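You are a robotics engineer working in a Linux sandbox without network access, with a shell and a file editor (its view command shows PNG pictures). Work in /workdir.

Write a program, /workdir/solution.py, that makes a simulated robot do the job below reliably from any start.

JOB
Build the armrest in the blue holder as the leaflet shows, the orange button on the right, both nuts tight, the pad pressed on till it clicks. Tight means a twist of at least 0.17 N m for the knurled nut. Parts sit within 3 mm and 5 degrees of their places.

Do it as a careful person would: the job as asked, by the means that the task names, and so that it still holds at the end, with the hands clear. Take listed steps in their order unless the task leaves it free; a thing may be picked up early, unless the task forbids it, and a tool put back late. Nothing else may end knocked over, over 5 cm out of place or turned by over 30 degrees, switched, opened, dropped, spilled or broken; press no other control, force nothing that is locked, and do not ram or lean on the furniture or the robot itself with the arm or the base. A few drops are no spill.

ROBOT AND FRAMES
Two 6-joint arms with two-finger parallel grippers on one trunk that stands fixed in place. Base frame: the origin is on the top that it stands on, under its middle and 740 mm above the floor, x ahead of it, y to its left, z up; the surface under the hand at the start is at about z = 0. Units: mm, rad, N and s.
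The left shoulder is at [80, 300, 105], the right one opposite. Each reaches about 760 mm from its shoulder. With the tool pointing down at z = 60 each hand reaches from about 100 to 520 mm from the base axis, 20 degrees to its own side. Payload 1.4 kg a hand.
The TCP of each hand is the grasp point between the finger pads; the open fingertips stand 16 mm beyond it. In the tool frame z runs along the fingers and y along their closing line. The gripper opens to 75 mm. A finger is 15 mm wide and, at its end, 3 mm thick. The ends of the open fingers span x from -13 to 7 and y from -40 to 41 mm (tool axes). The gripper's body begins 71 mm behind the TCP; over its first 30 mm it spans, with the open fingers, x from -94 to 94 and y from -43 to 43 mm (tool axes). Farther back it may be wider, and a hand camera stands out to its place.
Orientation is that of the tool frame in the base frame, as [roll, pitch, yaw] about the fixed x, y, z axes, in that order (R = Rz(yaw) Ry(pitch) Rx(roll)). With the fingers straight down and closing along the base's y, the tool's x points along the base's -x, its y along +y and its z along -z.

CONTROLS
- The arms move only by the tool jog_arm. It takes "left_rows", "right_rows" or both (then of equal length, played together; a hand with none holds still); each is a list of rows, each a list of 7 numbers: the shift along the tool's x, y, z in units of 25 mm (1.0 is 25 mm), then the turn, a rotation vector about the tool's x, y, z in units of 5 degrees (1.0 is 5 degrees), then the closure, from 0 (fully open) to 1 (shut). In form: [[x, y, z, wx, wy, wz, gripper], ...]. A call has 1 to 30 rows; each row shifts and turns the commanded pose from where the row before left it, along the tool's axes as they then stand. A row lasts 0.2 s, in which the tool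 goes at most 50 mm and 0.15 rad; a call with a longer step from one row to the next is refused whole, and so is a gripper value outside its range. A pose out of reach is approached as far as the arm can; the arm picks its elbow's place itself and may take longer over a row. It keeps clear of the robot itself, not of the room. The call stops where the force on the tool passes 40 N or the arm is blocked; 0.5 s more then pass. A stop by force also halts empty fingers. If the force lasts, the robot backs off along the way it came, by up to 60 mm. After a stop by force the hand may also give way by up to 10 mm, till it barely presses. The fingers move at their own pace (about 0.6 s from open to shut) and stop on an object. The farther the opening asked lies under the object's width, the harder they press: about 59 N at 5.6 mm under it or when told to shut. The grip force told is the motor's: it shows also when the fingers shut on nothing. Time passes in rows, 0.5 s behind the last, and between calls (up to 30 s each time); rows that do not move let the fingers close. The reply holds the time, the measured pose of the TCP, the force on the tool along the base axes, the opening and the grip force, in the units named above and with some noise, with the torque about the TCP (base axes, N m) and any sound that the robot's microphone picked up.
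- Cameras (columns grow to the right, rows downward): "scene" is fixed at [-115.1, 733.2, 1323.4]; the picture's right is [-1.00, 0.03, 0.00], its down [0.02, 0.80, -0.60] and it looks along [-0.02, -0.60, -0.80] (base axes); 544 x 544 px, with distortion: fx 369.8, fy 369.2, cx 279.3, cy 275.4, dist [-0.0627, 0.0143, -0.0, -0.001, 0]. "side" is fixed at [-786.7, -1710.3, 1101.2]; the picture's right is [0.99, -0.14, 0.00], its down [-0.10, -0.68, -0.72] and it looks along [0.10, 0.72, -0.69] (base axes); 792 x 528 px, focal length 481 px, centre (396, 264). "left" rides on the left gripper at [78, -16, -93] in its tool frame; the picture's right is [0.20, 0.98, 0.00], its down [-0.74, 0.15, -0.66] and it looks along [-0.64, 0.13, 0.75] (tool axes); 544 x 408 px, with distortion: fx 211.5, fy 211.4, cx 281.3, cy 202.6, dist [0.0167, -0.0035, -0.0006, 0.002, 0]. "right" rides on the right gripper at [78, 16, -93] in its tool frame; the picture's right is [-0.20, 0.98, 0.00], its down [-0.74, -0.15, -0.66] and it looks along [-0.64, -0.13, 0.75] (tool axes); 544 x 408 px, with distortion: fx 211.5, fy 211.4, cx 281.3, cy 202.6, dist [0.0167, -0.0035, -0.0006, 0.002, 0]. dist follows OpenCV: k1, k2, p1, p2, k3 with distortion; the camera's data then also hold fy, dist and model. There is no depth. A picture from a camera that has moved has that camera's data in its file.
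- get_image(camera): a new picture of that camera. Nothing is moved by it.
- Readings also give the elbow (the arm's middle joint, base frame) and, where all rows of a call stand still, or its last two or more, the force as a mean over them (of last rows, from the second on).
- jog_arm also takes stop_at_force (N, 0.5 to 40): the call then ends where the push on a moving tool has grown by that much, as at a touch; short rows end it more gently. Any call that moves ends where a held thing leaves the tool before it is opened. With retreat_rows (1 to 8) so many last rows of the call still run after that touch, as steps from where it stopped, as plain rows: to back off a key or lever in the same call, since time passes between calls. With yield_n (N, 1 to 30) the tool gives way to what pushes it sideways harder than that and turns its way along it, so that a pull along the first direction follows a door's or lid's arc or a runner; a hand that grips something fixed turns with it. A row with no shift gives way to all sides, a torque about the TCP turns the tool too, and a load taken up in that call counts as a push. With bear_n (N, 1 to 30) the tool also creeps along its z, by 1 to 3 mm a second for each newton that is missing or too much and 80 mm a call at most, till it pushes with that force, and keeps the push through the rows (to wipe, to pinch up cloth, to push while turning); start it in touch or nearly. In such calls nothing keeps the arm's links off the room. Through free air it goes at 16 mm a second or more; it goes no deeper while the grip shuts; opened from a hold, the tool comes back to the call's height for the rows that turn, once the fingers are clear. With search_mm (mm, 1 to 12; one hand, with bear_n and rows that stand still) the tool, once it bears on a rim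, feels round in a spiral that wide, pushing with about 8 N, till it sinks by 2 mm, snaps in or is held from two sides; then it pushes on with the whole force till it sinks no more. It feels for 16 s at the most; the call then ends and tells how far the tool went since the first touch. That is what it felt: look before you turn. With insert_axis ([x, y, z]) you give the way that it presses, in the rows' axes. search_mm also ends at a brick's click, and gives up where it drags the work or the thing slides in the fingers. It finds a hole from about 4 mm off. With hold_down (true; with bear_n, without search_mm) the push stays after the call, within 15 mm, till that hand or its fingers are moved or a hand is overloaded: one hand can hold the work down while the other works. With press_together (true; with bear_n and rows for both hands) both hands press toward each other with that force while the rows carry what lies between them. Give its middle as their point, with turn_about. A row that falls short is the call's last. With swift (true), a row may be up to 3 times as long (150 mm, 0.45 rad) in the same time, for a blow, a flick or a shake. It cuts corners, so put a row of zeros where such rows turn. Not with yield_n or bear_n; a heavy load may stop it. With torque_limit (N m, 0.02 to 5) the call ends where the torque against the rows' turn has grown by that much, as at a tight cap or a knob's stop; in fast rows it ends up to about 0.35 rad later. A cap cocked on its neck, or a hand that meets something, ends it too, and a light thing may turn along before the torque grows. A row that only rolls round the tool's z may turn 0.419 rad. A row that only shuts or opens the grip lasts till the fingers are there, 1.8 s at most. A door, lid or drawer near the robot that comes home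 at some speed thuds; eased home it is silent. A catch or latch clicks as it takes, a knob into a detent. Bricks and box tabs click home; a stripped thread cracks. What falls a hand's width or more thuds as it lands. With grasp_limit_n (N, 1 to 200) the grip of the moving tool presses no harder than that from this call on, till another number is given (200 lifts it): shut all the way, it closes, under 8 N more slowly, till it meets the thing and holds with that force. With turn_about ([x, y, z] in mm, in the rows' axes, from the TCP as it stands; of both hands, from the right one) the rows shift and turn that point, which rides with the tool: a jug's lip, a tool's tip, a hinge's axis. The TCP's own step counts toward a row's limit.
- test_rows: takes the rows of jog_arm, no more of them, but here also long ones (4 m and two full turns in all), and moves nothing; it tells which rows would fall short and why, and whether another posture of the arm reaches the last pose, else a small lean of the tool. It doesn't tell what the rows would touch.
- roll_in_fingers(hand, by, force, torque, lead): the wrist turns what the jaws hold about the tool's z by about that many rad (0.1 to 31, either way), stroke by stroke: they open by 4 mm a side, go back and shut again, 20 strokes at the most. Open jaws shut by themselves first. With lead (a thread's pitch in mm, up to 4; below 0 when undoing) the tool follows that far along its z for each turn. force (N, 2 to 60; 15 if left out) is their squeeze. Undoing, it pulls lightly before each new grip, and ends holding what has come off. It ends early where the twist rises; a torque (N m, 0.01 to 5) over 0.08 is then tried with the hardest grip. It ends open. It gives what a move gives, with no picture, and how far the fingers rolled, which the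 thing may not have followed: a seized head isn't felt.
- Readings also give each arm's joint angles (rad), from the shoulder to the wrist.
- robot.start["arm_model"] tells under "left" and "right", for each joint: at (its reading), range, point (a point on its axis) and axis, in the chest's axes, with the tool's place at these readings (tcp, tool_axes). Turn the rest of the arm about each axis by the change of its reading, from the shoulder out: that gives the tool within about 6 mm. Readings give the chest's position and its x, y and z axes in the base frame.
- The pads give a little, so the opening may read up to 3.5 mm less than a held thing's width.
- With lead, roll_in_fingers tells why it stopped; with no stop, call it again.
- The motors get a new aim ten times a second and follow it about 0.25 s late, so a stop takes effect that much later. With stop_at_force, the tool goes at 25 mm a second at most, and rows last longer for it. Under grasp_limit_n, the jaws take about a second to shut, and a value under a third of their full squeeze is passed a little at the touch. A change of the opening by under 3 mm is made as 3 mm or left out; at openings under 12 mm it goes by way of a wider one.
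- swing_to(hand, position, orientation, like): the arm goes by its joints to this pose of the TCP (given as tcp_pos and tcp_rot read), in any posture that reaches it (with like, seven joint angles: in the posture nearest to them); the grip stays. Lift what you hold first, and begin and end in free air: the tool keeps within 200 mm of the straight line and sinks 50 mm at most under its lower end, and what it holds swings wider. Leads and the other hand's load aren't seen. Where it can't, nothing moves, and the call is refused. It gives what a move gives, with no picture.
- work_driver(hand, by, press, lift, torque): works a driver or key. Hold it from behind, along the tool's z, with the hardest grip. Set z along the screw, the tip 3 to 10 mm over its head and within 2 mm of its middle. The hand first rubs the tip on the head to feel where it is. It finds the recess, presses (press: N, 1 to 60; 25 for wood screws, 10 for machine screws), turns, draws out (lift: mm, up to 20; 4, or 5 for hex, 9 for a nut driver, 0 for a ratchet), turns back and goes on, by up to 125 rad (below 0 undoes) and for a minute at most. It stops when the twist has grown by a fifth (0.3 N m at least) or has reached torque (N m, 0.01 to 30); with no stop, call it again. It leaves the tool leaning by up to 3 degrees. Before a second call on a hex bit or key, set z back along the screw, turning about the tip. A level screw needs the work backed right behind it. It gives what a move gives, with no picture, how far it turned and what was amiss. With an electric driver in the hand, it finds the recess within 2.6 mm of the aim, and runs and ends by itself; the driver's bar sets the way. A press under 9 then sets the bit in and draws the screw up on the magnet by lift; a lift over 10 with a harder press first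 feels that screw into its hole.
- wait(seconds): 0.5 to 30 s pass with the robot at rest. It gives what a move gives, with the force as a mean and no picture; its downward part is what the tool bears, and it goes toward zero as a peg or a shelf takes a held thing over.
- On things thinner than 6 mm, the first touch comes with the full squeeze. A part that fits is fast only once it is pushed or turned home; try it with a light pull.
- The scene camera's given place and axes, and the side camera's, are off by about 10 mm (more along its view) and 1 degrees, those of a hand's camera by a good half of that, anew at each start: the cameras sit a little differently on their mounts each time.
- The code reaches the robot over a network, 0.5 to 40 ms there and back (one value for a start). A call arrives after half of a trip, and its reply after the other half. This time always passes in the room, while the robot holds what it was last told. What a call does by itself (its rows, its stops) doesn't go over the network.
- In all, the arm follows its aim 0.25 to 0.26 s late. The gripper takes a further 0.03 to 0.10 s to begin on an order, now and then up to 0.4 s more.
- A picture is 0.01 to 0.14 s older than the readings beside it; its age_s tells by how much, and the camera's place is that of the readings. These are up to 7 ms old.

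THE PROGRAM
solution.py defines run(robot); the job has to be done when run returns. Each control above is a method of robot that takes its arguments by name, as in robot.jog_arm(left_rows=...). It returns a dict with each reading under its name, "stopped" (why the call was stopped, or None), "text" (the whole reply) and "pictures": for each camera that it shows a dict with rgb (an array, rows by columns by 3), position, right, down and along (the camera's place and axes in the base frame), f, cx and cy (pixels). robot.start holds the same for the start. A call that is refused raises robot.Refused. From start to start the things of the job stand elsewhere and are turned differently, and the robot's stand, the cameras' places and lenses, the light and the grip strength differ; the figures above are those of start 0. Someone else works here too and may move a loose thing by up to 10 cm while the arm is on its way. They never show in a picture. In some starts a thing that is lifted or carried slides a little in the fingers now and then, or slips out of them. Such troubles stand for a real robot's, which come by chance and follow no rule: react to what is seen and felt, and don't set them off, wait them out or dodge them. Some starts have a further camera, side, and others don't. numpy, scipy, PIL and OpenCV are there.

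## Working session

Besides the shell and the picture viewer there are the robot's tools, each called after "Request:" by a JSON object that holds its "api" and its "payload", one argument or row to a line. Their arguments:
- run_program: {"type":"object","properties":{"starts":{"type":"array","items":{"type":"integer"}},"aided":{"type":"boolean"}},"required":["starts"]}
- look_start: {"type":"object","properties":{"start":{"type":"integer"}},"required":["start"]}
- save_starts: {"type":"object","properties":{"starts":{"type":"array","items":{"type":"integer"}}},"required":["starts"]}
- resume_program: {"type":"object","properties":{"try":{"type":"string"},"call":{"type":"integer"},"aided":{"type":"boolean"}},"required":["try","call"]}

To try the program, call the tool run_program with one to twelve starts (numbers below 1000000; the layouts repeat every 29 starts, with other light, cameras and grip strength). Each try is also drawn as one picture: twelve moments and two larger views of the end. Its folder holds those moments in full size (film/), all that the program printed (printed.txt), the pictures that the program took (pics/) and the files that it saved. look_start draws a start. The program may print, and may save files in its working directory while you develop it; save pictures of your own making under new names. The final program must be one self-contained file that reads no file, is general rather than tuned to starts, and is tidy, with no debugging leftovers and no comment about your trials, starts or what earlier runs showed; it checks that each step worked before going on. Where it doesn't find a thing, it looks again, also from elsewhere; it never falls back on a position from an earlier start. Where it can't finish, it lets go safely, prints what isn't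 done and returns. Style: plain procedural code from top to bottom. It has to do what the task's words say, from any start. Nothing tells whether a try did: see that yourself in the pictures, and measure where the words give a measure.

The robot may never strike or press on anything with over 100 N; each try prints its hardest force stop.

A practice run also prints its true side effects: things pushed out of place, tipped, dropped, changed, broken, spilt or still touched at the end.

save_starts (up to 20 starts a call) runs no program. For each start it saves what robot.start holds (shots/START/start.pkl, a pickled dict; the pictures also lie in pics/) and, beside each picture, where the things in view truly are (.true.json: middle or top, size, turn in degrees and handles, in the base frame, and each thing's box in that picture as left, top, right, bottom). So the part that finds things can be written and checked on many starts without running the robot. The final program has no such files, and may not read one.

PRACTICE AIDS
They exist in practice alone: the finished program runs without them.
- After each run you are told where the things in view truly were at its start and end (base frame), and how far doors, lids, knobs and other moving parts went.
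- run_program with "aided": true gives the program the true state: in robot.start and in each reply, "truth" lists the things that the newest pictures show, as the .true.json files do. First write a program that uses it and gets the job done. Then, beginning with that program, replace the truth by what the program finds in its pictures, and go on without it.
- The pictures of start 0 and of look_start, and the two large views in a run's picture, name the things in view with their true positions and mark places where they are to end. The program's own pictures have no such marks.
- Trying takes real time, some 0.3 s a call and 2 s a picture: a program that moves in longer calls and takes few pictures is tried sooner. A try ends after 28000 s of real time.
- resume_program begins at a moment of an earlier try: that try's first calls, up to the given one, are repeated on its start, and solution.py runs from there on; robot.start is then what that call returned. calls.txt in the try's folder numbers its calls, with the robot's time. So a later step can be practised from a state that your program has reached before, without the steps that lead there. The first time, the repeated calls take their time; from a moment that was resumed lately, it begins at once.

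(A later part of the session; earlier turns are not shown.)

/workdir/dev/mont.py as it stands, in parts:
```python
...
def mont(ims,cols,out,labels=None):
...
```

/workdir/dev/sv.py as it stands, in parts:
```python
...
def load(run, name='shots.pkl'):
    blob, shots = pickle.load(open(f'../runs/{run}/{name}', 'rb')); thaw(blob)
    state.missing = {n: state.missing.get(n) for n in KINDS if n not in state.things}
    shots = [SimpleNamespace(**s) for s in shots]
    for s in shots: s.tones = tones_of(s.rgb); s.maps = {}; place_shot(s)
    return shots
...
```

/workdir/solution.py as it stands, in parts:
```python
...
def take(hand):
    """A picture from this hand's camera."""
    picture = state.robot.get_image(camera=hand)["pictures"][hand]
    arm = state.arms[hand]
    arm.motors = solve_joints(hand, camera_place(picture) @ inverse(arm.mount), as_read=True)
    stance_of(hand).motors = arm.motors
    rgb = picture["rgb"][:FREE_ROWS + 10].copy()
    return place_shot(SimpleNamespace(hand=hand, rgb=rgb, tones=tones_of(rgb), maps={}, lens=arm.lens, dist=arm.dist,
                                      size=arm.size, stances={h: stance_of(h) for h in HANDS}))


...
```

View /workdir/runs/050_start177/film.png

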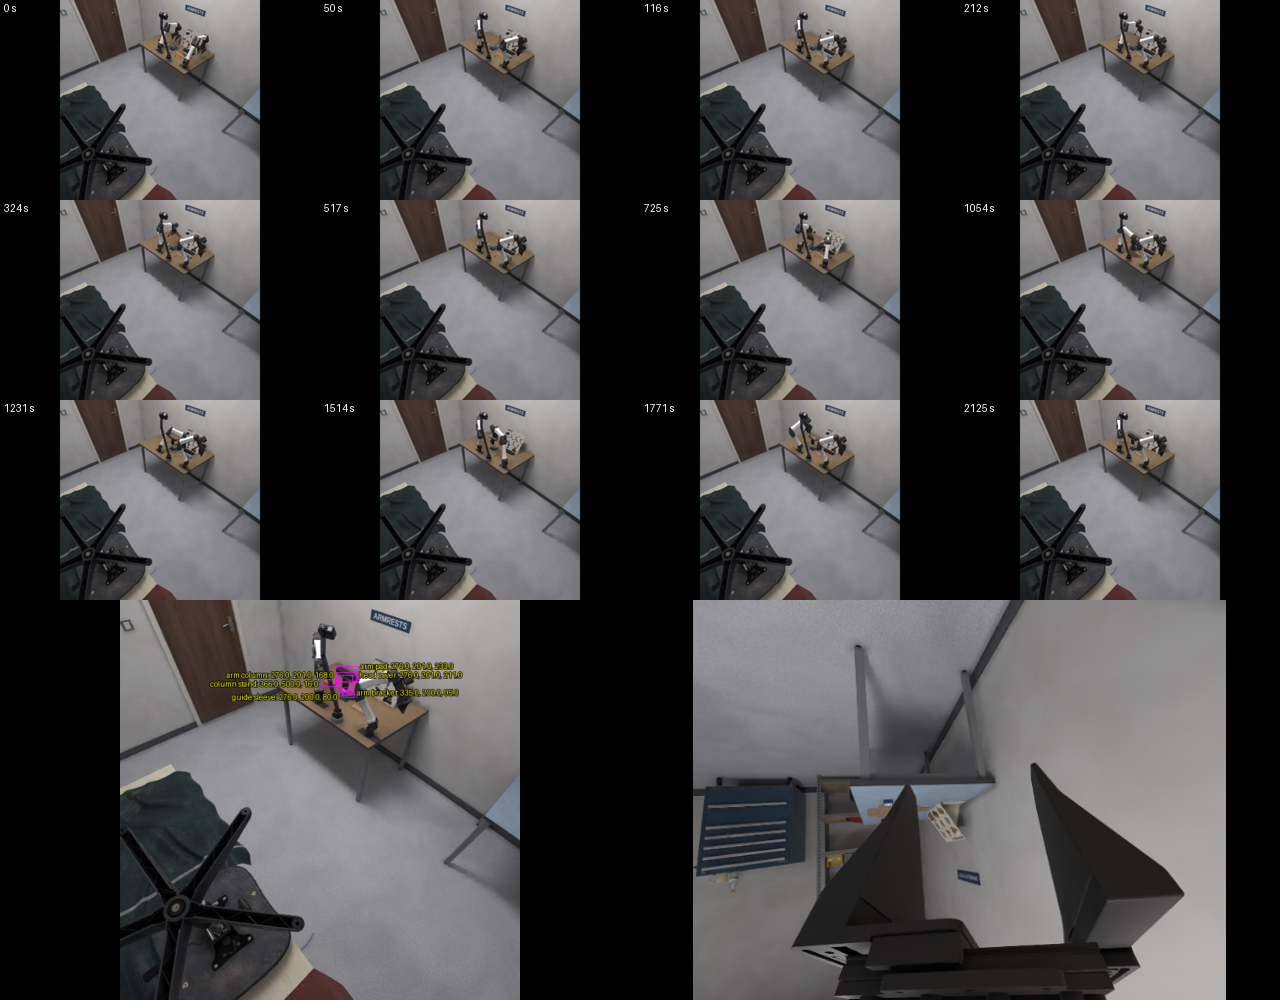

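```bash
cd /workdir && ls -la --time-style=full-iso runs/050_start177 runs/050_start178 solution.py | cut -c30-120; ls runs/050_start177/pics | head -6; ls runs/050_start177/pics | wc -l; cat runs/050_start177/pics/$(ls runs/050_start177/pics | grep json | tail -1) | head -c 900; awk '{print $4}' runs/050_start177/calls.txt | tr '\n' ' ' | sed 's/jog_arm/j/g; s/get_image/I/g; s/ //g' | fold -w 200
```

```text
25 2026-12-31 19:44:12.056368004 +0000 solution.py



4096 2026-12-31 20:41:50.076907786 +0000 .
4096 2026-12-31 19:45:46.524765917 +0000 ..
3332 1970-01-01 00:00:00.000000000 +0000 calls.txt
4096 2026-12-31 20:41:50.008907783 +0000 film
2697 1970-01-01 00:00:00.000000000 +0000 film.png
8672 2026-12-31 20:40:32.554011183 +0000 pics
 586 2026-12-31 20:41:02.585009333 +0000 printed.txt
9825 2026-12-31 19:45:46.530560668 +0000 solution.py



4096 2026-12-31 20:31:55.788882720 +0000 .
4096 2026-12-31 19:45:46.524765917 +0000 ..
8578 1970-01-01 00:00:00.000000000 +0000 calls.txt
4096 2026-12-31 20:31:55.704882716 +0000 film
0604 1970-01-01 00:00:00.000000000 +0000 film.png
0480 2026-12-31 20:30:41.413437227 +0000 pics
 343 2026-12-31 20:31:14.524880979 +0000 printed.txt
9825 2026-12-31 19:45:45.365729844 +0000 solution.py
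000_left.json
000_left.png
000_right.json
000_right.png
000_scene.json
000_scene.png
728
{"position": [144.5, 185.7, 261.1], "right": [-0.5279, 0.8224, -0.2118], "down": [-0.1419, 0.1604, 0.9768], "along": [0.8373, 0.5458, 0.032], "f": 211.5, "cx": 281.3, "cy": 202.6, "fy": 211.4, "dist": [0.0167, -0.0035, -0.0006, 0.002, 0], "model": "radial", "age_s": 0.024}jjjjIjIjIjIjIjIjIjIjIjIjIjIjIjjIjIjIjIjIjIjIjIjIjIjIjIjIjjIjIjIjIjjjIjIjIjjIjjjIjIjjIjIjIjjjjjjswing_tojIjIjIjIjIjIjIjjIjIjIjjjIjIjjjjjjIjIjIjjIjIjjjIjjjIjjjjIjIIjjIjIjIIjIIjjjIjIjjjjjjjjjjjIjIjIjIjIj
IjIjIjIjIjjjIjjIjjjjjjjIjIjIjjjIjjIjjjIjIjIjIjIjjjjjIjjIjjjjjjIjIjIjjjIjjIjjjjIjjIjjjjjjjIjIjIjIjIjjjIjIjIjIjIIjIIjIIjIIjIIjIIjjjIIjjIjIjIjIjIjjjIjjIjIjIjIIjIIjIIjIIjIIjIIjIIjjjIIjjIjIjIjIjIjjjIjjIjjj
jjjIjIjIjjIjIjjjjjjIjIjjjIjIjIjIIjIIjIIjIIjIIjIIjIIjIIjjjIIjjIjIjIjIjIjIjIjIjjjIjIjIjIjIjjjIjIjIjIjIjIjIjIjjjIjIjIjIjIjIjIjIjjjIjIjIjIjIjjjjIjIjIjIjIIjIIjIIjIIjIIjIIjIIjIIjIIjIjjIjIjIjIIjIIjIIjjjIIjjI
jIjjIjIjIjjjIjjIjIjIjIIjIIjjjIIjjIjIjIjIjjIjjjjIjIjjjjIjIjIIjIIjIIjIIjIIjIIjIIjIIjIIjIIjIIjIIjIIjIIjIIjjjIIjjIjIjIjIjIjjjIjIjjjIjIjIIjIIjIIjjjIIjjIjjjjjjjjjjjjjjjjjjjjjjjjjjjjjjjjjjjjjjjjjjjjjjjjjjjjj
jjjjjjjjjjjjjjjjjjjjjjjjjjjjjjjjjjjjjjjjjjjjjjjjjjjjjjjjjjjjjjjjjjjjjjjjjjjjjjjjjIjIjIjIjIjjjIjIjIjIjIIjIIjjjIIjjIjjjjjjjjjjjjjjjjjjjjjjjjjjjjjjjjjjjjjjjjjjjjjjjjjjjjjjjjjjjjjjjjjjjjjjjjjjjjjjjjjjjjjj
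jjjjjjjjjjjjjjjjjjjjjjjjjjjjjjjjjjjjjjjjjjjjjjjjjjjjjjjjjIjIjIjIjjIjjjIjIjjjjIjIjIIjIIjIIjIIjjjIIjjjjjjjjjjjj
```

Request:
{"api": "run_program", "payload": {
  "starts": [179,180,181,182,183,184,185,186,187,188]
}}

```text
start 179: the program ran to its end; ended at 1514 s after 931 calls; force stops 0; side effects: none; picture: runs/051_start179/film.png
truly, at the start (base frame, mm): arm bracket middle [511.0, 195.0, 83.0], turned 37.0 degrees; guide sleeve middle [167.0, 369.0, 20.0], turned 74.0 degrees; arm column middle [221.0, 478.0, 80.0], turned -171.0 degrees; height button middle [344.0, 0.0, 19.0], turned -101.0 degrees; head cover middle [330.0, -146.0, 13.0], turned -89.0 degrees; knurled nut middle [162.0, -109.0, 6.0], turned 157.0 degrees; arm pad middle [433.0, -129.0, 16.0], turned -79.0 degrees; column stand middle [246.0, 423.0, 16.0], turned -95.0 degrees; leaflet middle [605.0, -180.0, 133.0], turned -90.0 degrees; fittings board middle [256.0, -130.0, 6.0], turned -90.0 degrees
truly, at the end (base frame, mm): arm bracket middle [335.0, 100.0, 95.0], turned -90.0 degrees; guide sleeve middle [276.0, 100.0, 80.0], turned -90.0 degrees; arm column middle [277.0, 100.0, 168.0], turned -91.0 degrees; height button middle [276.0, 53.0, 198.0], turned -177.0 degrees; head cover middle [276.0, 99.0, 211.0], turned -91.0 degrees; knurled nut middle [276.0, 25.0, 229.0], turned 113.0 degrees; arm pad middle [276.0, 99.0, 233.0], turned -91.0 degrees; column stand middle [246.0, 423.0, 16.0], turned -95.0 degrees; fittings board middle [256.0, -130.0, 6.0], turned -90.0 degrees
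Done: the bracket.
Done: the sleeve.
Trying again: the column does not go onto the bracket.
Done: the column.
Done: the button.
Done: the spring.
Trying again: the cover does not go onto the column.
Done: the cover.
Done: the first nut.
Done: the second nut.
Done: the pad.

start 180: the program ran to its end; ended at 897 s after 455 calls; force stops 0; side effects: none; picture: runs/051_start180/film.png
truly, at the start (base frame, mm): arm bracket middle [538.0, 230.0, 83.0], turned -78.0 degrees; guide sleeve middle [349.0, 368.0, 20.0], turned -161.0 degrees; arm column middle [173.0, 483.0, 68.0], turned 65.0 degrees; height button middle [172.0, 122.0, 27.0], turned -38.0 degrees; head cover middle [333.0, -47.0, 13.0], turned -83.0 degrees; arm pad middle [437.0, -66.0, 16.0], turned -93.0 degrees; column stand middle [366.0, 500.0, 16.0], turned -90.0 degrees; leaflet middle [604.0, -71.0, 133.0], turned -92.0 degrees; fittings board middle [189.0, 57.0, 6.0], turned -55.0 degrees
truly, at the end (base frame, mm): arm bracket middle [335.0, 200.0, 95.0], turned -90.0 degrees; guide sleeve middle [277.0, 200.0, 80.0], turned -89.0 degrees; arm column middle [277.0, 199.0, 168.0], turned -90.0 degrees; head cover middle [333.0, -47.0, 13.0], turned -83.0 degrees; knurled nut middle [271.0, -218.0, 6.0], turned -99.0 degrees; arm pad middle [437.0, -66.0, 16.0], turned -93.0 degrees; column stand middle [366.0, 500.0, 16.0], turned -90.0 degrees
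Done: the bracket.
Done: the sleeve.
Done: the column.
Stopped because the button is nowhere to be seen. Not done: button, spring, cover, first nut, second nut, pad.

start 181: the program ran to its end; ended at 1658 s after 957 calls; force stops 0; side effects: none; picture: runs/051_start181/film.png
truly, at the start (base frame, mm): arm bracket middle [122.0, 175.0, 83.0], turned -29.0 degrees; guide sleeve middle [231.0, 264.0, 20.0], turned -93.0 degrees; arm column middle [598.0, 311.0, 18.0], turned 106.0 degrees; height button middle [226.0, 39.0, 19.0], turned 62.0 degrees; button spring middle [493.0, 136.0, 6.0], turned 103.0 degrees; head cover middle [348.0, -118.0, 13.0], turned -97.0 degrees; knurled nut middle [150.0, -73.0, 6.0], turned 122.0 degrees; knurled nut middle [112.0, -184.0, 6.0], turned 167.0 degrees; arm pad middle [445.0, -134.0, 16.0], turned -96.0 degrees; column stand middle [444.0, 287.0, 16.0], turned -89.0 degrees; leaflet middle [621.0, -194.0, 133.0], turned -92.0 degrees; fittings board middle [256.0, -130.0, 6.0], turned -90.0 degrees
truly, at the end (base frame, mm): arm bracket middle [335.0, 100.0, 95.0], turned -91.0 degrees; guide sleeve middle [276.0, 100.0, 80.0], turned -90.0 degrees; arm column middle [276.0, 101.0, 168.0], turned -92.0 degrees; height button middle [275.0, 54.0, 198.0], turned 133.0 degrees; head cover middle [276.0, 101.0, 211.0], turned 88.0 degrees; knurled nut middle [279.0, 176.0, 229.0], turned 174.0 degrees; knurled nut middle [274.0, 26.0, 229.0], turned 21.0 degrees; arm pad middle [276.0, 101.0, 233.0], turned -92.0 degrees; column stand middle [444.0, 287.0, 16.0], turned -89.0 degrees; fittings board middle [256.0, -130.0, 6.0], turned -90.0 degrees
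Done: the bracket.
Done: the sleeve.
Trying again: the column does not go onto the bracket.
Done: the column.
Done: the button.
Done: the spring.
Trying again: the right arm was stopped on its way.
Trying again: the cover has slipped out of the fingers.
Done: the cover.
Done: the first nut.
Trying again: the second nut does not go onto the column.
Done: the second nut.
Done: the pad.

start 182: the program ran to its end; ended at 1407 s after 788 calls; force stops 0; side effects: none; picture: runs/051_start182/film.png
truly, at the start (base frame, mm): arm bracket middle [156.0, -37.0, 83.0], turned 148.0 degrees; guide sleeve middle [474.0, 173.0, 20.0], turned -83.0 degrees; arm column middle [447.0, 362.0, 68.0], turned -84.0 degrees; height button middle [245.0, -162.0, 27.0], turned -26.0 degrees; head cover middle [344.0, -253.0, 13.0], turned -90.0 degrees; knurled nut middle [285.0, -265.0, 11.0], turned 173.0 degrees; knurled nut middle [303.0, -439.0, 6.0], turned 4.0 degrees; arm pad middle [424.0, -224.0, 16.0], turned -96.0 degrees; column stand middle [360.0, 377.0, 16.0], turned -114.0 degrees; leaflet middle [588.0, -300.0, 133.0], turned -92.0 degrees; fittings board middle [255.0, -224.0, 6.0], turned -91.0 degrees
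truly, at the end (base frame, mm): arm bracket middle [334.0, 0.0, 95.0], turned -91.0 degrees; guide sleeve middle [276.0, 0.0, 80.0], turned -91.0 degrees; arm column middle [276.0, 1.0, 168.0], turned -91.0 degrees; height button middle [275.0, -46.0, 198.0], turned -47.0 degrees; head cover middle [276.0, 1.0, 211.0], turned -92.0 degrees; arm pad middle [276.0, 1.0, 233.0], turned -92.0 degrees; column stand middle [360.0, 377.0, 16.0], turned -114.0 degrees; fittings board middle [255.0, -224.0, 6.0], turned -91.0 degrees
Done: the bracket.
Done: the sleeve.
Done: the column.
Done: the button.
Done: the spring.
Done: the cover.
Done: the first nut.
Done: the second nut.
Done: the pad.

start 183: the program ran to its end; ended at 1561 s after 858 calls; force stops 0; side effects: none; picture: runs/051_start183/film.png
truly, at the start (base frame, mm): arm bracket middle [153.0, 136.0, 83.0], turned 14.0 degrees; guide sleeve middle [451.0, 199.0, 20.0], turned -125.0 degrees; arm column middle [468.0, 293.0, 68.0], turned 171.0 degrees; height button middle [328.0, 3.0, 19.0], turned -137.0 degrees; head cover middle [337.0, -162.0, 13.0], turned 100.0 degrees; arm pad middle [431.0, -140.0, 16.0], turned -92.0 degrees; column stand middle [366.0, 400.0, 16.0], turned -90.0 degrees; leaflet middle [605.0, -134.0, 133.0], turned -86.0 degrees; fittings board middle [124.0, -82.0, 6.0], turned -75.0 degrees
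truly, at the end (base frame, mm): arm bracket middle [334.0, 100.0, 95.0], turned -91.0 degrees; guide sleeve middle [276.0, 100.0, 80.0], turned 90.0 degrees; arm column middle [276.0, 100.0, 168.0], turned -91.0 degrees; head cover middle [276.0, 100.0, 211.0], turned 89.0 degrees; arm pad middle [276.0, 100.0, 233.0], turned -91.0 degrees; column stand middle [366.0, 400.0, 16.0], turned -90.0 degrees
Done: the bracket.
Done: the sleeve.
Done: the column.
Done: the button.
Done: the spring.
Done: the cover.
Done: the first nut.
Done: the second nut.
Trying again: the right arm was stopped on its way.
Trying again: the pad has slipped out of the fingers.
Done: the pad.

start 184: the program ran to its end; ended at 1495 s after 860 calls; force stops 0; side effects: none; picture: runs/051_start184/film.png
truly, at the start (base frame, mm): arm bracket middle [192.0, 388.0, 83.0], turned 98.0 degrees; guide sleeve middle [197.0, 104.0, 20.0], turned -34.0 degrees; arm column middle [444.0, 401.0, 68.0], turned -55.0 degrees; height button middle [315.0, -2.0, 19.0], turned -130.0 degrees; head cover middle [460.0, 199.0, 13.0], turned 99.0 degrees; knurled nut middle [332.0, -150.0, 6.0], turned 46.0 degrees; arm pad middle [406.0, -143.0, 16.0], turned -88.0 degrees; column stand middle [360.0, 353.0, 16.0], turned -97.0 degrees; leaflet middle [603.0, -244.0, 133.0], turned -87.0 degrees; fittings board middle [256.0, -130.0, 6.0], turned -90.0 degrees
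truly, at the end (base frame, mm): arm bracket middle [335.0, 100.0, 95.0], turned -91.0 degrees; guide sleeve middle [277.0, 100.0, 80.0], turned 90.0 degrees; arm column middle [277.0, 101.0, 168.0], turned -92.0 degrees; height button middle [275.0, 54.0, 198.0], turned -138.0 degrees; head cover middle [277.0, 101.0, 211.0], turned 88.0 degrees; arm pad middle [277.0, 101.0, 233.0], turned -92.0 degrees; column stand middle [360.0, 353.0, 16.0], turned -97.0 degrees; fittings board middle [256.0, -130.0, 6.0], turned -90.0 degrees
Done: the bracket.
Done: the sleeve.
Trying again: the column does not go onto the bracket.
Trying again: the column does not go onto the bracket.
Done: the column.
Done: the button.
Done: the spring.
Done: the cover.
Done: the first nut.
Done: the second nut.
Done: the pad.

start 185: the program ran to its end; ended at 1858 s after 980 calls; force stops 0; side effects: none; picture: runs/051_start185/film.png
truly, at the start (base frame, mm): arm bracket middle [243.0, 259.0, 83.0], turned 164.0 degrees; guide sleeve middle [125.0, 4.0, 20.0], turned 30.0 degrees; arm column middle [585.0, 395.0, 18.0], turned 128.0 degrees; height button middle [99.0, -54.0, 19.0], turned 100.0 degrees; head cover middle [340.0, -240.0, 13.0], turned -89.0 degrees; arm pad middle [423.0, -187.0, 16.0], turned -92.0 degrees; column stand middle [470.0, 244.0, 16.0], turned -63.0 degrees; fittings board middle [260.0, -230.0, 6.0], turned -87.0 degrees; leaflet middle [600.0, -209.0, 133.0], turned -88.0 degrees
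truly, at the end (base frame, mm): arm bracket middle [335.0, 0.0, 95.0], turned -91.0 degrees; guide sleeve middle [276.0, 0.0, 80.0], turned -90.0 degrees; arm column middle [276.0, 0.0, 168.0], turned -90.0 degrees; head cover middle [277.0, 0.0, 211.0], turned -91.0 degrees; arm pad middle [277.0, 0.0, 233.0], turned -90.0 degrees; fittings board middle [261.0, -230.0, 6.0], turned -87.0 degrees; column stand middle [470.0, 244.0, 16.0], turned -63.0 degrees
Trying again: the bracket does not go onto the holder.
Done: the bracket.
Trying again: the sleeve is not where it was.
Done: the sleeve.
Trying again: the column does not go onto the bracket.
Trying again: the column does not go onto the bracket.
Done: the column.
Done: the button.
Done: the spring.
Done: the cover.
Done: the first nut.
Trying again: the second nut is not between the fingers.
Trying again: the second nut is not where it was.
Trying again: no grip on the second nut leads to its seat.
Done: the second nut.
Done: the pad.

start 186: the program ran to its end; ended at 1461 s after 778 calls; force stops 0; side effects: none; picture: runs/051_start186/film.png
truly, at the start (base frame, mm): arm bracket middle [511.0, -4.0, 83.0], turned 123.0 degrees; guide sleeve middle [209.0, 59.0, 20.0], turned 72.0 degrees; arm column middle [294.0, 125.0, 18.0], turned 116.0 degrees; height button middle [361.0, -196.0, 19.0], turned -9.0 degrees; head cover middle [343.0, -348.0, 13.0], turned -84.0 degrees; knurled nut middle [166.0, -181.0, 6.0], turned -99.0 degrees; knurled nut middle [145.0, -315.0, 6.0], turned 173.0 degrees; arm pad middle [447.0, -247.0, 16.0], turned 96.0 degrees; fittings board middle [256.0, -280.0, 6.0], turned -90.0 degrees; column stand middle [425.0, 134.0, 16.0], turned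 -70.0 degrees; leaflet middle [616.0, -311.0, 133.0], turned -93.0 degrees
truly, at the end (base frame, mm): arm bracket middle [335.0, -50.0, 95.0], turned -91.0 degrees; guide sleeve middle [276.0, -50.0, 80.0], turned 90.0 degrees; arm column middle [277.0, -49.0, 168.0], turned -91.0 degrees; height button middle [276.0, -96.0, 198.0], turned 3.0 degrees; head cover middle [277.0, -50.0, 211.0], turned 89.0 degrees; arm pad middle [277.0, -50.0, 233.0], turned 89.0 degrees; fittings board middle [256.0, -277.0, 6.0], turned -90.0 degrees
Done: the bracket.
Done: the sleeve.
Done: the column.
Done: the button.
Done: the spring.
Done: the cover.
Done: the first nut.
Done: the second nut.
Done: the pad.

start 187: the program ran to its end; ended at 2629 s after 1318 calls; force stops 0; side effects: none; picture: runs/051_start187/film.png
truly, at the start (base frame, mm): arm bracket middle [467.0, 136.0, 83.0], turned 167.0 degrees; guide sleeve middle [202.0, 196.0, 20.0], turned -27.0 degrees; arm column middle [564.0, 459.0, 18.0], turned -41.0 degrees; height button middle [395.0, 41.0, 19.0], turned 173.0 degrees; head cover middle [288.0, -124.0, 13.0], turned -99.0 degrees; arm pad middle [423.0, -124.0, 16.0], turned 88.0 degrees; column stand middle [443.0, 355.0, 16.0], turned -63.0 degrees; leaflet middle [591.0, -157.0, 133.0], turned -91.0 degrees; fittings board middle [166.0, -45.0, 6.0], turned -112.0 degrees
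truly, at the end (base frame, mm): arm bracket middle [335.0, 100.0, 95.0], turned -91.0 degrees; guide sleeve middle [277.0, 101.0, 80.0], turned -91.0 degrees; arm column middle [277.0, 100.0, 168.0], turned -91.0 degrees; height button middle [276.0, 54.0, 198.0], turned -159.0 degrees; head cover middle [276.0, 100.0, 211.0], turned -92.0 degrees; knurled nut middle [279.0, 175.0, 230.0], turned -144.0 degrees; arm pad middle [423.0, -124.0, 16.0], turned 88.0 degrees; column stand middle [443.0, 355.0, 16.0], turned -63.0 degrees
Done: the bracket.
Done: the sleeve.
Trying again: the column has slipped out of the fingers.
Done: the column.
Done: the button.
Done: the spring.
Trying again: the right arm cannot reach that far.
Done: the cover.
Trying again: the first nut is not where it was.
Done: the first nut.
Trying again: the second nut is not between the fingers.
Trying again: the second nut is not where it was.
Stopped because the second nut could not be fitted. Not done: second nut, pad.

start 188: the program ran to its end; ended at 1379 s after 765 calls; force stops 0; side effects: none; picture: runs/051_start188/film.png
truly, at the start (base frame, mm): arm bracket middle [151.0, 97.0, 83.0], turned -145.0 degrees; guide sleeve middle [215.0, 334.0, 20.0], turned 159.0 degrees; arm column middle [432.0, 365.0, 68.0], turned -169.0 degrees; height button middle [249.0, -86.0, 27.0], turned 7.0 degrees; button spring middle [459.0, 114.0, 6.0], turned 86.0 degrees; head cover middle [328.0, -193.0, 13.0], turned -92.0 degrees; arm pad middle [439.0, -130.0, 16.0], turned -81.0 degrees; column stand middle [347.0, 424.0, 16.0], turned -98.0 degrees; fittings board middle [241.0, -144.0, 6.0], turned -93.0 degrees; leaflet middle [624.0, -151.0, 133.0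], turned -91.0 degrees
truly, at the end (base frame, mm): arm bracket middle [334.0, 100.0, 95.0], turned -91.0 degrees; guide sleeve middle [276.0, 100.0, 80.0], turned 90.0 degrees; arm column middle [276.0, 100.0, 168.0], turned -90.0 degrees; height button middle [276.0, 54.0, 198.0], turned -32.0 degrees; head cover middle [275.0, 101.0, 211.0], turned -91.0 degrees; arm pad middle [275.0, 101.0, 233.0], turned -90.0 degrees; column stand middle [347.0, 424.0, 16.0], turned -98.0 degrees; fittings board middle [240.0, -143.0, 6.0], turned -94.0 degrees
Done: the bracket.
Done: the sleeve.
Done: the column.
Done: the button.
Trying again: the spring is not where it was.
Done: the spring.
Done: the cover.
Done: the first nut.
Done: the second nut.
Done: the pad.
```

```bash
cd /workdir; ls dev; cat dev/lib.py | head -70; for s in 180 187; do awk '{print $4}' runs/051_start$s/calls.txt | tr '\n' ' ' | sed 's/jog_arm/j/g; s/get_image/I/g; s/swing_to/S/g; s/ //g' | fold -w 100; echo; done
```

```text
b.py
base0.py
body.py
build.py
cal.py
cal2.py
cal3.py
cal4.py
calls.py
cam.py
carve.pkl
carve.py
carve2.py
d2.py
diag.py
dims.pkl
dims.py
e.py
ed.py
feas.py
fit_006_start0.pkl
fit_006_start29.pkl
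fitdims.py
fitfinger.py
fitk.py
ft.py
fv.py
j.py
k0.py
kin.py
lagA.pkl
lagrows.npy
lay.py
lib.py
mon.sh
mont.py
mt.py
mv.py
o1.txt
o2.txt
odd.py
raw.py
rc.py
replay.py
res.py
rm.py
rrt.py
rrt3.py
sfm.py
sfm_006_start0.pkl
sfm_006_start29.pkl
show.py
showclose.py
sol.py
sol2.py
sol_old.py
spy.py
sv.py
t.py
t1.py
t10.py
t2.py
t3.py
t4.py
t5.py
t6.py
t7.py
t8.py
t9.py
t_hold.py
truth.py
tt.py
wrap.py
x_body.py
x_close.py
x_coax.py
x_fine.py
x_job.py
x_lean.py
x_nut.py
x_nut2.py
x_nut3.py
x_pad.py
x_phys.py
x_survey.py
zoom.py
import pickle, time
LOG = []
ERR0 = {'left': np.r_[np.array([1.67, .39, -.05, -2.55, .54, -.88]) * DEG, USUAL_ERRORS[6:18], -4.37, -.46, -6.56, np.array([.07, -.15, .22]) * DEG, -3.42, -.78, 2.03, -.06 * DEG, -.78 * DEG, 0],
        'right': np.r_[np.array([-2.04, .04, .25, 2.27, -2.17, -.28]) * DEG, USUAL_ERRORS[6:18], -3.95, -2.48, 2.3, np.array([-.2, -.41, -.03]) * DEG, 1.92, -1.98, -2.8, -.12 * DEG, -.59 * DEG, 0]}
TRUE0 = inverse(frame((.3, -1.63, 0), turn(2, 1.406 * DEG)))
NAMES = {'arm bracket': 'bracket', 'guide sleeve': 'sleeve', 'arm column': 'column', 'height button': 'button', 'button spring': 'spring', 'head cover': 'cover',
         'knurled nut': 'nut', 'arm pad': 'pad', 'column stand': 'stand', 'fittings board': 'board', 'leaflet': 'leaflet'}
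np.set_printoptions(precision=2, suppress=True, linewidth=170)
def truth_things(truth):
    out = {}
    if isinstance(truth, dict): truth = truth['things']
    for t in truth:
        k = NAMES[t['name']]; sh = SHAPES[k]
        R = turn(2, (t['yaw'] + (90 if k == 'bracket' else 0)) * DEG)
        name = k if k != 'nut' or 'nut' not in out else 'nut2'
        out[name] = SimpleNamespace(name=name, shape=sh, pose=frame(np.array(t['centre']) - R @ sh.middle, R), hand=None)
    return out
def dump(): pickle.dump(LOG, open('log.pkl', 'wb'))
def load_shots(L):
    """shots from a log of pictures with readings"""
    out = []; rb = state.robot
    for x in L:
        if x['kind'] != 'pic': continue
        note(x['rd'])
        for h in HANDS: state.arms[h].way = x['way'][h]
        state.robot = SimpleNamespace(get_image=lambda camera: {'pictures': {camera: x['pic']}})
        out.append(take(x['c'])); out[-1].what = x.get('what')
    state.robot = rb
    return out
def draw(shot, things, s=2, others=None, crop=None):
    im = cv2.resize((255 * (shot.rgb[:FREE_ROWS + 10, :, ::-1] / 255.) ** .8).astype(np.uint8), None, fx=s, fy=s, interpolation=cv2.INTER_CUBIC)
    for t in things:
        idx, o = visible_edges(shot, t)
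        if not len(idx): continue
        m = match_edges(shot, t, idx, 2)
        for p, off, bel in zip(m.pixels, m.offset, m.belief):
            col = (0, 255, 0) if abs(off) < .7 and bel > .4 else (255, 120, 0) if bel <= .4 else (0, 0, 255)
            cv2.circle(im, tuple(((p + .5) * s * 16 - 8).round().astype(int)), 14, col, -1, cv2.LINE_AA, 4)
    if crop is not None:
        c = (project(shot, crop[0][None])[0][0] + .5) * s
        im = cv2.getRectSubPix(im, (int(crop[1] * s), int(crop[2] * s)), tuple(c.round()))
    return im[::-1, ::-1].copy()

def report(name, found):
    txt = ''
    for x in found[:3]:
        txt += f" | {carry(x.pose, x.shape.middle).round().astype(int)} y{heading(x.pose)/DEG:.0f} t{np.arccos(min(x.pose[2,2],1))/DEG:.0f}{'L' * (x.spread is LOOSE)} c{x.colour:.2f} s{x.support:.2f} m{x.merit:.2f}"
    print(f'  {name:10s} {time.process_time():.0f}', txt)
jjjjIjIjIjIjIjIjIjIjIjIjIjIjIjjIjIjIjIjIjIjIjIjIjIjIjIjIjjIjIjIjIjjjIjIjIjIjjjIjIjIjjIjIjjjjIjIjIjIj
IIjIIjIIjIIjIIjjjIIjjIjIjIjjIjIjjjIjIjIjIjIIjIIjIIjIIjIIjIIjIIjjjIIjjIjIjIjIjIjjjIjjIjjjjjjjIjIjIjIj
IjjjjIjIjjIjIjIjIIjIIjIIjIIjIIjIIjjjIIjjIjIjIjjjIjIjjjIjIjIjIjIIjIIjIIjIIjjjIIjjIjIjIjjIjIjjIjjjIjIj
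IjIjIjjjIjIjIjIjIjjjIjIjIjIjIjIjIjjIjjjIjIjIjIjIjjIjIjIjjjIjIjIjIjIjjIjIjIjIjIjjIjIjIjIjIjIjIjIjIjIj
jIjIjIjIjIjIjIjjIjIjIjIjIjIjjIjIjIjIjIjIjIjIjIjIjIjIjIj
jjjjIjIjIjIjIjIjIjIjIjIjIjIjIjjIjIjIjIjIjIjIjIjIjIjIjIjIjjIjIjIjIjjIjIjIjIjjjIjIjIjIjIjjjIjIjjjjjjIj
IjIjjjjIjjIjjjjIjIjIjjIjjIjIIjIIjIIjIIjIIjjjIIjjIjIjIjIjIjjjIjIjjjjjjIjIjIjIjIjjjIjIjIjIjIIjIIjIIjII
jIIjIIjIIjjjIIjjIjIjIjIjIjjjIjIjjjjjjIjIjIjIjIjjjIjIjjjjjjIjIjIjIjIjjjjIjIjjjjjjIjIjIjjjIjjIjjjjjSjj
IjIjIjIjIjjIjIjIjIjjIjjjIjIjIjIjIjIjIjIjjIjIjIjIjIjIjIjIjjIjIjIjIjIjIjjIjIjIjIjjIjIjIjIjIjIjIjIjIjIj
jIjIjIjIjIjIjIjIjIjIjIjIjIjjIjIjIjIjIjIjIjIjIjIjIjIjIjjIjIjIjjjIjIjjjjIjIjjjjjjIjjIjIjIjIjjjIjjIjjjj
jjIjjIjIjIjIjjjIjjIjIjjIjIjIIjIIjIIjIIjIIjIIjIIjjjIIjjjjIjIjjIjjIjjIjjjjIjIjIjIjIIjIIjIIjIIjjjIIjjIj
IjIjIjIjjjjjIjjIjIjIjIIjIIjjjIIjjIjIjIjIjIjjjIjIIjIjjjjjjIjIjIjIjIjjjIjIjjjjIjIjIjIIjIIjIIjIIjIIjIIj
IIjIIjIIjjjIIjjjIjIjIjIjIjIjIjIjIjjjjIjIjIjIjIIjIIjjjIIjjIjjjjjjjjjjjjjjjjjjjjjjjjjjjjjjjjjjjjjjjjjj
jjjjjjjjjjjjjjjjjjjjjjjjjjjjjjjjjjjjjjjjjjjjjjjIjIjIjjjIjIjjjjjjjjjjIjIjjIjjjjIjIjIjjIjIjjjIjIjIjIjj
IjIjIjIjjIjIjjjIjjIjjIjIjIIjIIjIIjIIjIIjIIjIIjIIjjjIIjjjIjIjIjjIjIjjIjjjIjIjIjjIjIjjIjjjIjIjIjIjIjjj
IjIjjIjIjIIjIIjIIjIIjIIjjjIIjjIjIjIjjIjIjjIjjjIjIjIjjIjIjIjjjIjIjIjIjIjjjjIjIjIjIjIIjIIjIIjjjIIjjIjI
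jjIjjjIjIjjIjjjIjIjIjjIjIjjIjjjIjIjIjIjIjjjIjIjIjjIjIIjIIjjjIIjjjIjIjIjjIjIjIjjjIjIjIjjIjIjIjjjIjIjI
jIjIjjjjIjIjjIjIjIIjIIjjjIIjjIjIjIjjIjIjjIjjjIjIjjIjjIjjIjIjjjIjIjIjIjIjjjjIjIjIjjIjIIjIIjIIjIIjjjII
jjjIjIjIjjIjIjjIjj
```

```bash
cd /workdir && for d in runs/051*; do echo $d $(stat -c %y $d/solution.py | cut -c12-19) $(stat -c %y $d/pics/$(ls $d/pics | grep -v 000_ | head -1) | cut -c12-19) $(stat -c %y $d/printed.txt | cut -c12-19); done; nproc; uptime; cat dev/mont.py | head -30; ls runs/051_start180/pics | grep png | tail -5; grep -c get_image runs/051_start180/calls.txt
```

```text
runs/051_start179 20:43:20 00:00:00 21:28:48
runs/051_start180 20:43:36 00:00:00 21:05:52
runs/051_start181 20:43:21 00:00:00 21:30:48
runs/051_start182 20:43:53 00:00:00 21:26:45
runs/051_start183 20:43:21 00:00:00 21:28:06
runs/051_start184 20:43:40 00:00:00 21:27:07
runs/051_start185 20:43:21 00:00:00 21:35:47
runs/051_start186 20:43:57 00:00:00 21:27:45
runs/051_start187 20:43:39 00:00:00 21:43:33
runs/051_start188 20:43:40 00:00:00 21:25:06
2
 01:31:03 up 1 day, 12:51,  0 users,  load average: 0.00, 0.00, 0.00
import sys,cv2,numpy as np
def mont(ims,cols,out,labels=None):
    h=max(i.shape[0] for i in ims); w=max(i.shape[1] for i in ims)
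    rows=(len(ims)+cols-1)//cols
    M=np.zeros((rows*h,cols*w,3),np.uint8)
    for k,i in enumerate(ims):
        if i.ndim==2: i=cv2.cvtColor(i,cv2.COLOR_GRAY2BGR)
        r,c=divmod(k,cols); M[r*h:r*h+i.shape[0],c*w:c*w+i.shape[1]]=i
        if labels: cv2.putText(M,str(labels[k]),(c*w+3,r*h+14),0,0.5,(0,255,255),1)
    cv2.imwrite(out,M)
if __name__=='__main__':
    out=sys.argv[1]; cols=int(sys.argv[2]); sc=float(sys.argv[3])
    ims=[cv2.resize(cv2.imread(f),None,fx=sc,fy=sc,interpolation=cv2.INTER_CUBIC if sc>1 else cv2.INTER_AREA) for f in sys.argv[4:]]
    mont(ims,cols,out,[f.split('/')[-1][:-4] for f in sys.argv[4:]])
493_right.png
495_right.png
497_right.png
499_right.png
501_right.png
208
```

```bash
cd /workdir && cat > dev/pv.py <<'E'
"""pv.py run first last step cols scale [x y z half]: montage of a run's pictures, optionally cropped round a point"""
import sys,glob,json,cv2,numpy as np,os
from mont import mont
a=sys.argv; d=glob.glob(f'/workdir/runs/*{a[1]}')[-1]+'/pics/'
fs=sorted(glob.glob(d+'*.png'),key=lambda f:int(os.path.basename(f).split('_')[0]))
fs=[f for f in fs if int(a[2])<=int(os.path.basename(f).split('_')[0])<=int(a[3])][::int(a[4])]
ims=[];lab=[]
for f in fs:
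    im=cv2.imread(f); j=json.load(open(f[:-3]+'json')); sc=float(a[6])
    if len(a)>7:
        p=np.array(a[7:10],float)-j['position']; z=p@j['along']; c=(j['cx']+j['f']*(p@j['right'])/z,j['cy']+j['f']*(p@j['down'])/z); h=float(a[10])
        if z<20 or not(0<c[0]<544 and 0<c[1]<300): continue
        w=int(max(12,2*h*j['f']/z)); im=cv2.resize(cv2.getRectSubPix(im,(w,w),c),(int(sc),int(sc)),interpolation=cv2.INTER_CUBIC)
    else: im=cv2.resize(im[:300],None,fx=sc,fy=sc,interpolation=cv2.INTER_AREA)
    ims.append((255*(im[::-1,::-1]/255.)**.8).astype(np.uint8)); lab.append(os.path.basename(f)[:-4])
mont(ims,int(a[5]),'/workdir/view/a.png',lab); print(len(ims))
E
cd dev; ls ../runs/051_start180/pics | grep png | tr '\n' ' ' | sed 's/_left.png/l/g; s/_right.png/r/g' | fold -w 200; python pv.py 051_start180 280 345 1 7 200 277 152 200 70
```

```text
000l 000r 000_scene.png 000_side.png 006l 009l 011l 014l 016l 018l 021l 023l 026l 028l 030l 033l 036l 040r 042r 045r 047r 049r 052r 054r 056r 059r 061r 063r 066r 069r 074l 076l 078l 081l 086r 088r 091
r 093r 098l 100l 103l 107l 109l 114l 117l 119l 121r 123l 124r 127l 128r 130l 131r 133l 134r 136l 137r 141l 142r 146l 148l 151l 154l 157l 161l 163l 165l 168r 170l 171r 173l 174r 176l 177r 179l 180r 182
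l 183r 185l 186r 188l 189r 194l 195r 198l 201l 203l 206l 208l 212l 215l 224r 226r 229r 231r 233r 238r 241r 244r 246l 248l 251r 252l 254r 255l 257r 258l 260r 261l 263r 264l 266r 267l 271l 272r 275l 278
l 280l 284r 287r 291r 293r 295r 297l 299r 300l 302r 303l 305r 306l 309r 310l 314l 315r 318l 320l 322l 326r 328r 331r 336l 338l 340l 342l 344l 349r 351r 353r 355r 357r 362l 364l 366l 368l 370l 372l 374
l 378l 382r 384r 386r 388r 390r 394r 396r 398r 402l 404l 406l 408l 410l 414l 416l 418l 420l 422l 425r 427r 429r 431r 433r 436r 438r 440r 442r 444r 447l 449l 451l 453l 456l 458l 460l 463l 465l 467l 469
l 471l 473l 476r 479r 481r 483r 485r 487r 489r 491r 493r 495r 497r 499r 501r 19
```

View /workdir/view/a.png

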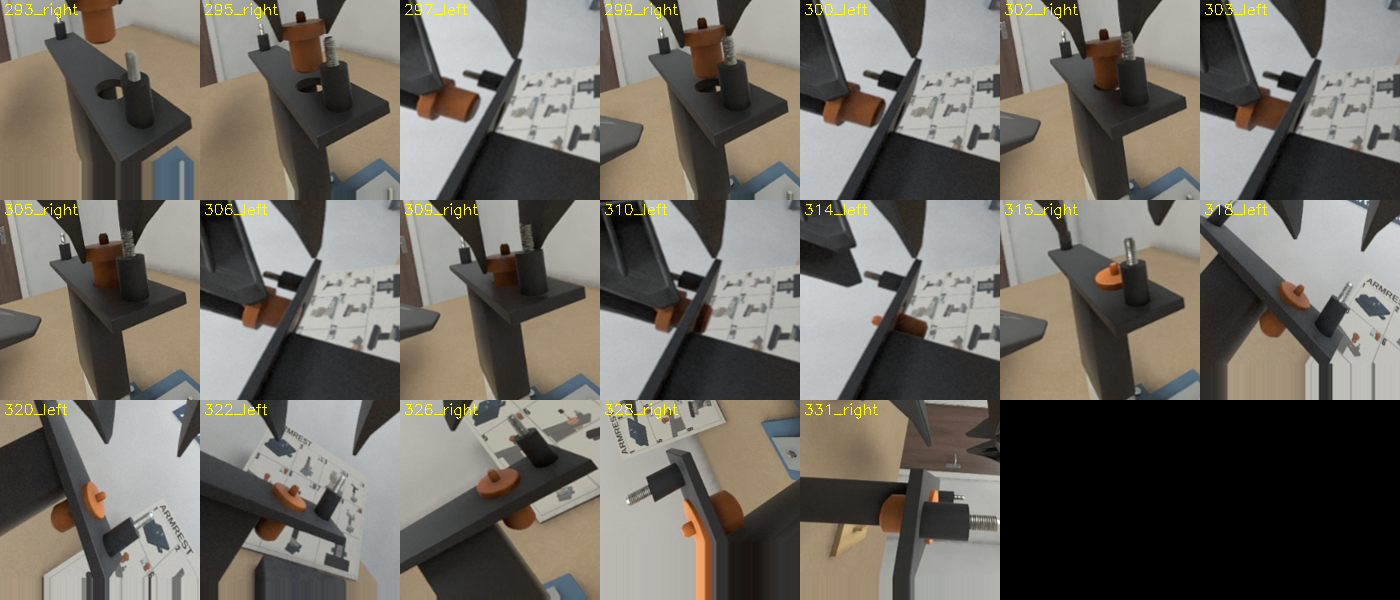

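```bash
cd /workdir/dev; python pv.py 051_start180 309 357 1 5 280 277 152 200 35; cp ../view/a.png ../view/b.png; grep -h "seated button" ../runs/04[4-9]*/log.txt | sort -k5 | cut -c1-80 | head -50; sed -n 270,292p ../runs/051_start180/calls.txt | tr '\n' ';'
```

```text
12
  seated button [-0.25 -0.2  -0.19] [  0.93 213.99]
  seated button [-0.1   0.1  -0.22] [  0.92 238.37]
  seated button [ 0.15  0.01 -0.27] [  0.93 184.66]
  seated button [ 0.54  0.03 -0.24] [  0.88 215.21]
  seated button [ 0.35  0.06 -0.27] [  0.94 203.62]
  seated button [ 0.14  0.06 -0.6 ] [  0.8  252.43]
  seated button [ 0.21  0.12 -0.22] [  0.93 278.01]
  seated button [-0.97  0.22  0.15] [  0.87 229.41]
  seated button [ 0.06  0.35 -0.27] [  0.91 226.7 ]
  seated button [ 0.44  0.4  -0.25] [  0.92 188.94]
  seated button [ 0.04  0.41 -0.27] [  0.95 224.16]
  seated button [ 0.04  0.44 -0.08] [  0.88 320.92]
  seated button [ 0.34  0.46 -0.29] [  0.87 233.03]
  seated button [ 0.46 -0.02 -0.26] [  0.9  229.39]
  seated button [-0.56 -0.01 -0.03] [  0.85 278.75]
  seated button [ 0.18 -0.1  -0.24] [  0.95 225.71]
  seated button [ 0.19 -0.12 -0.33] [  0.89 222.7 ]
  seated button [ 0.31 -0.14 -0.  ] [  0.85 190.65]
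  seated button [-0.21 -1.05 -0.15] [  0.92 205.69]
  seated button [-0.39 -0.17 -0.18] [  0.95 243.91]
  seated button [-0.25 -0.57 -0.2 ] [  0.93 252.33]
  seated button [-0.46 -0.05 -0.23] [  0.87 226.41]
  seated button [ 0.28 -0.26 -0.11] [  0.93 204.97]
  seated button [ 0.33 -0.29 -0.15] [  0.92 254.33]
  seated button [-0.21 -0.37 -0.29] [  0.91 204.81]
  seated button [-0.06 -0.46 -0.3 ] [  0.91 264.91]
  seated button [ 0.56 -0.54 -0.05] [  0.94 224.62]
270 491.0 s get_image;271 492.5 s jog_arm;272 492.5 s get_image;273 492.6 s get_image;274 493.8 s jog_arm;275 494.8 s jog_arm;276 496.3 s jog_arm;277 496.4 s get_image;278 496.4 s get_image;279 503.1 s jog_arm;280 509.5 s jog_arm;281 509.5 s get_image;282 511.6 s jog_arm;283 511.6 s get_image;284 514.4 s jog_arm;285 514.5 s get_image;286 518.8 s jog_arm;287 526.3 s jog_arm;288 526.4 s get_image;289 530.7 s jog_arm;290 530.7 s get_image;291 538.2 s jog_arm;292 540.9 s jog_arm;
```

View /workdir/view/b.png

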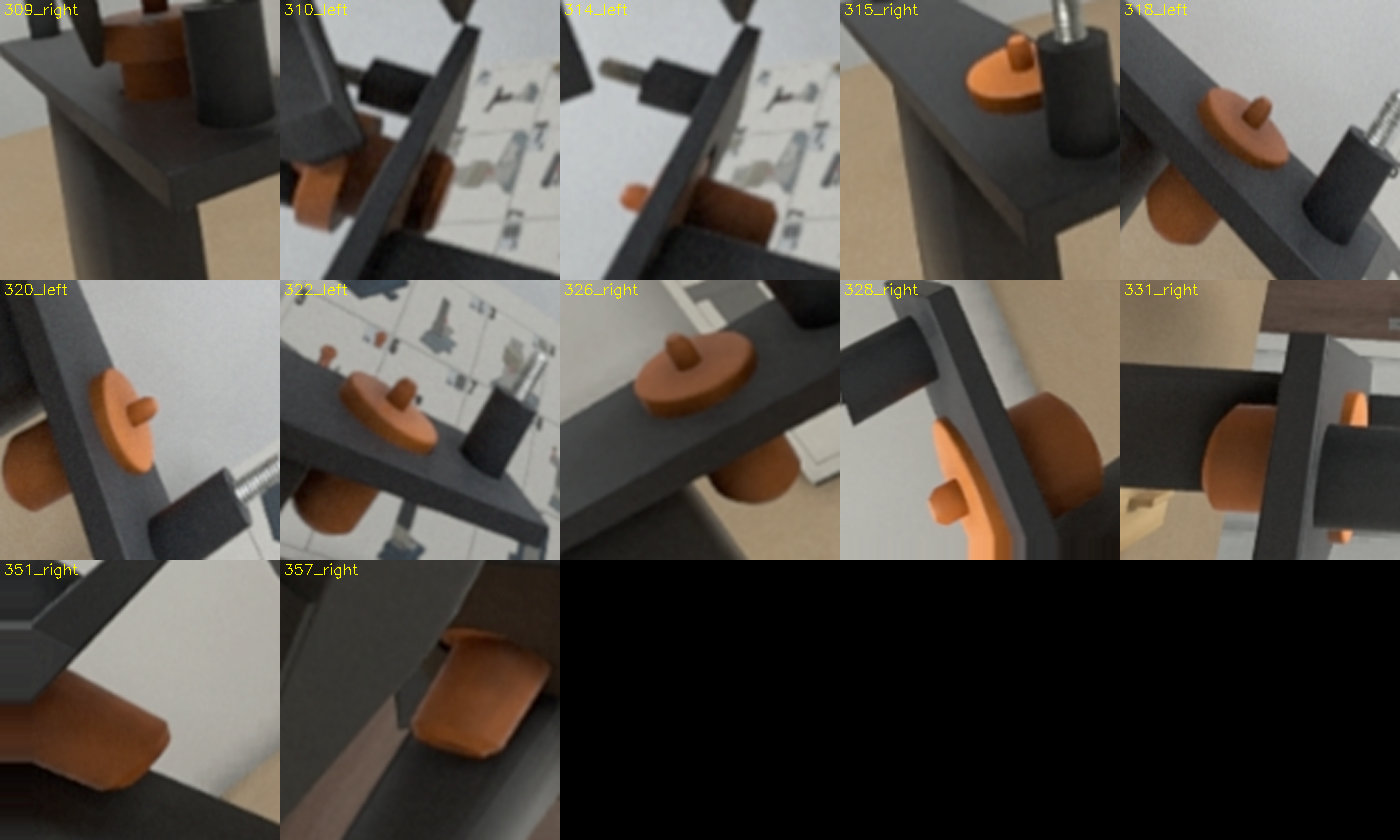

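```bash
cd /workdir/dev; ls ../runs/051_start187/pics | grep png | sort -n | awk -F_ '$1>800' | tr '\n' ' ' | sed 's/_left.png/l/g; s/_right.png/r/g' | fold -w 200; python pv.py 051_start187 940 1130 1 9 155 276 25 228 40
```

```text
801l 803r 804l 808l 809r 812r 905r 907r 909r 913l 915l 927r 929r 932r 937l 939l 941l 944l 946l 951r 953r 955r 957r 960r 962r 964r 966r 969r 971r 975r 978r 981r 983l 985r 986l 988r 989l 991r 992l 994r 
995l 997r 998l 1000r 1001l 1003r 1004l 1006r 1007l 1011l 1012r 1017l 1019l 1021l 1024r 1026r 1029r 1033l 1035l 1037l 1040r 1042r 1045r 1049l 1051l 1054l 1056l 1058l 1062l 1064l 1067l 1069r 1071l 1072r
 1074l 1075r 1077l 1078r 1080l 1081r 1083l 1084r 1088l 1089r 1092l 1094l 1096l 1099r 1101r 1104r 1108l 1110l 1112l 1116r 1118r 1120r 1124l 1126l 1128l 1130l 1132l 1137l 1139l 1141l 1143r 1145l 1146r 1
148l 1149r 1151l 1152r 1156l 1157r 1160l 1162l 1165l 1170r 1172r 1175r 1179l 1181l 1183l 1186r 1188r 1191r 1195l 1197l 1199l 1201l 1203l 1207l 1209l 1211l 1214r 1216l 1217r 1219l 1220r 1224l 1225r 123
0l 1232l 1234l 1237r 1239r 1241r 1245l 1247l 1249l 1252r 1254r 1256r 1260l 1262l 1264l 1266l 1268l 1273l 1275l 1278l 1280r 1282l 1283r 1286l 1287r 1291l 1292r 1295l 1297l 1299l 1302r 1304r 1307r 1311l
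 1313l 1316l 1319r 1322r 1324r 1328l 1330l 1332l 1334l 1336l 1341l 1343l 1345l 1349r 1351l 1352r 1354l 1355r 1357l 1358r 1360l 1361r 1365l 1366r 1370l 1372l 1374l 1377r 1379r 1382r 29
```

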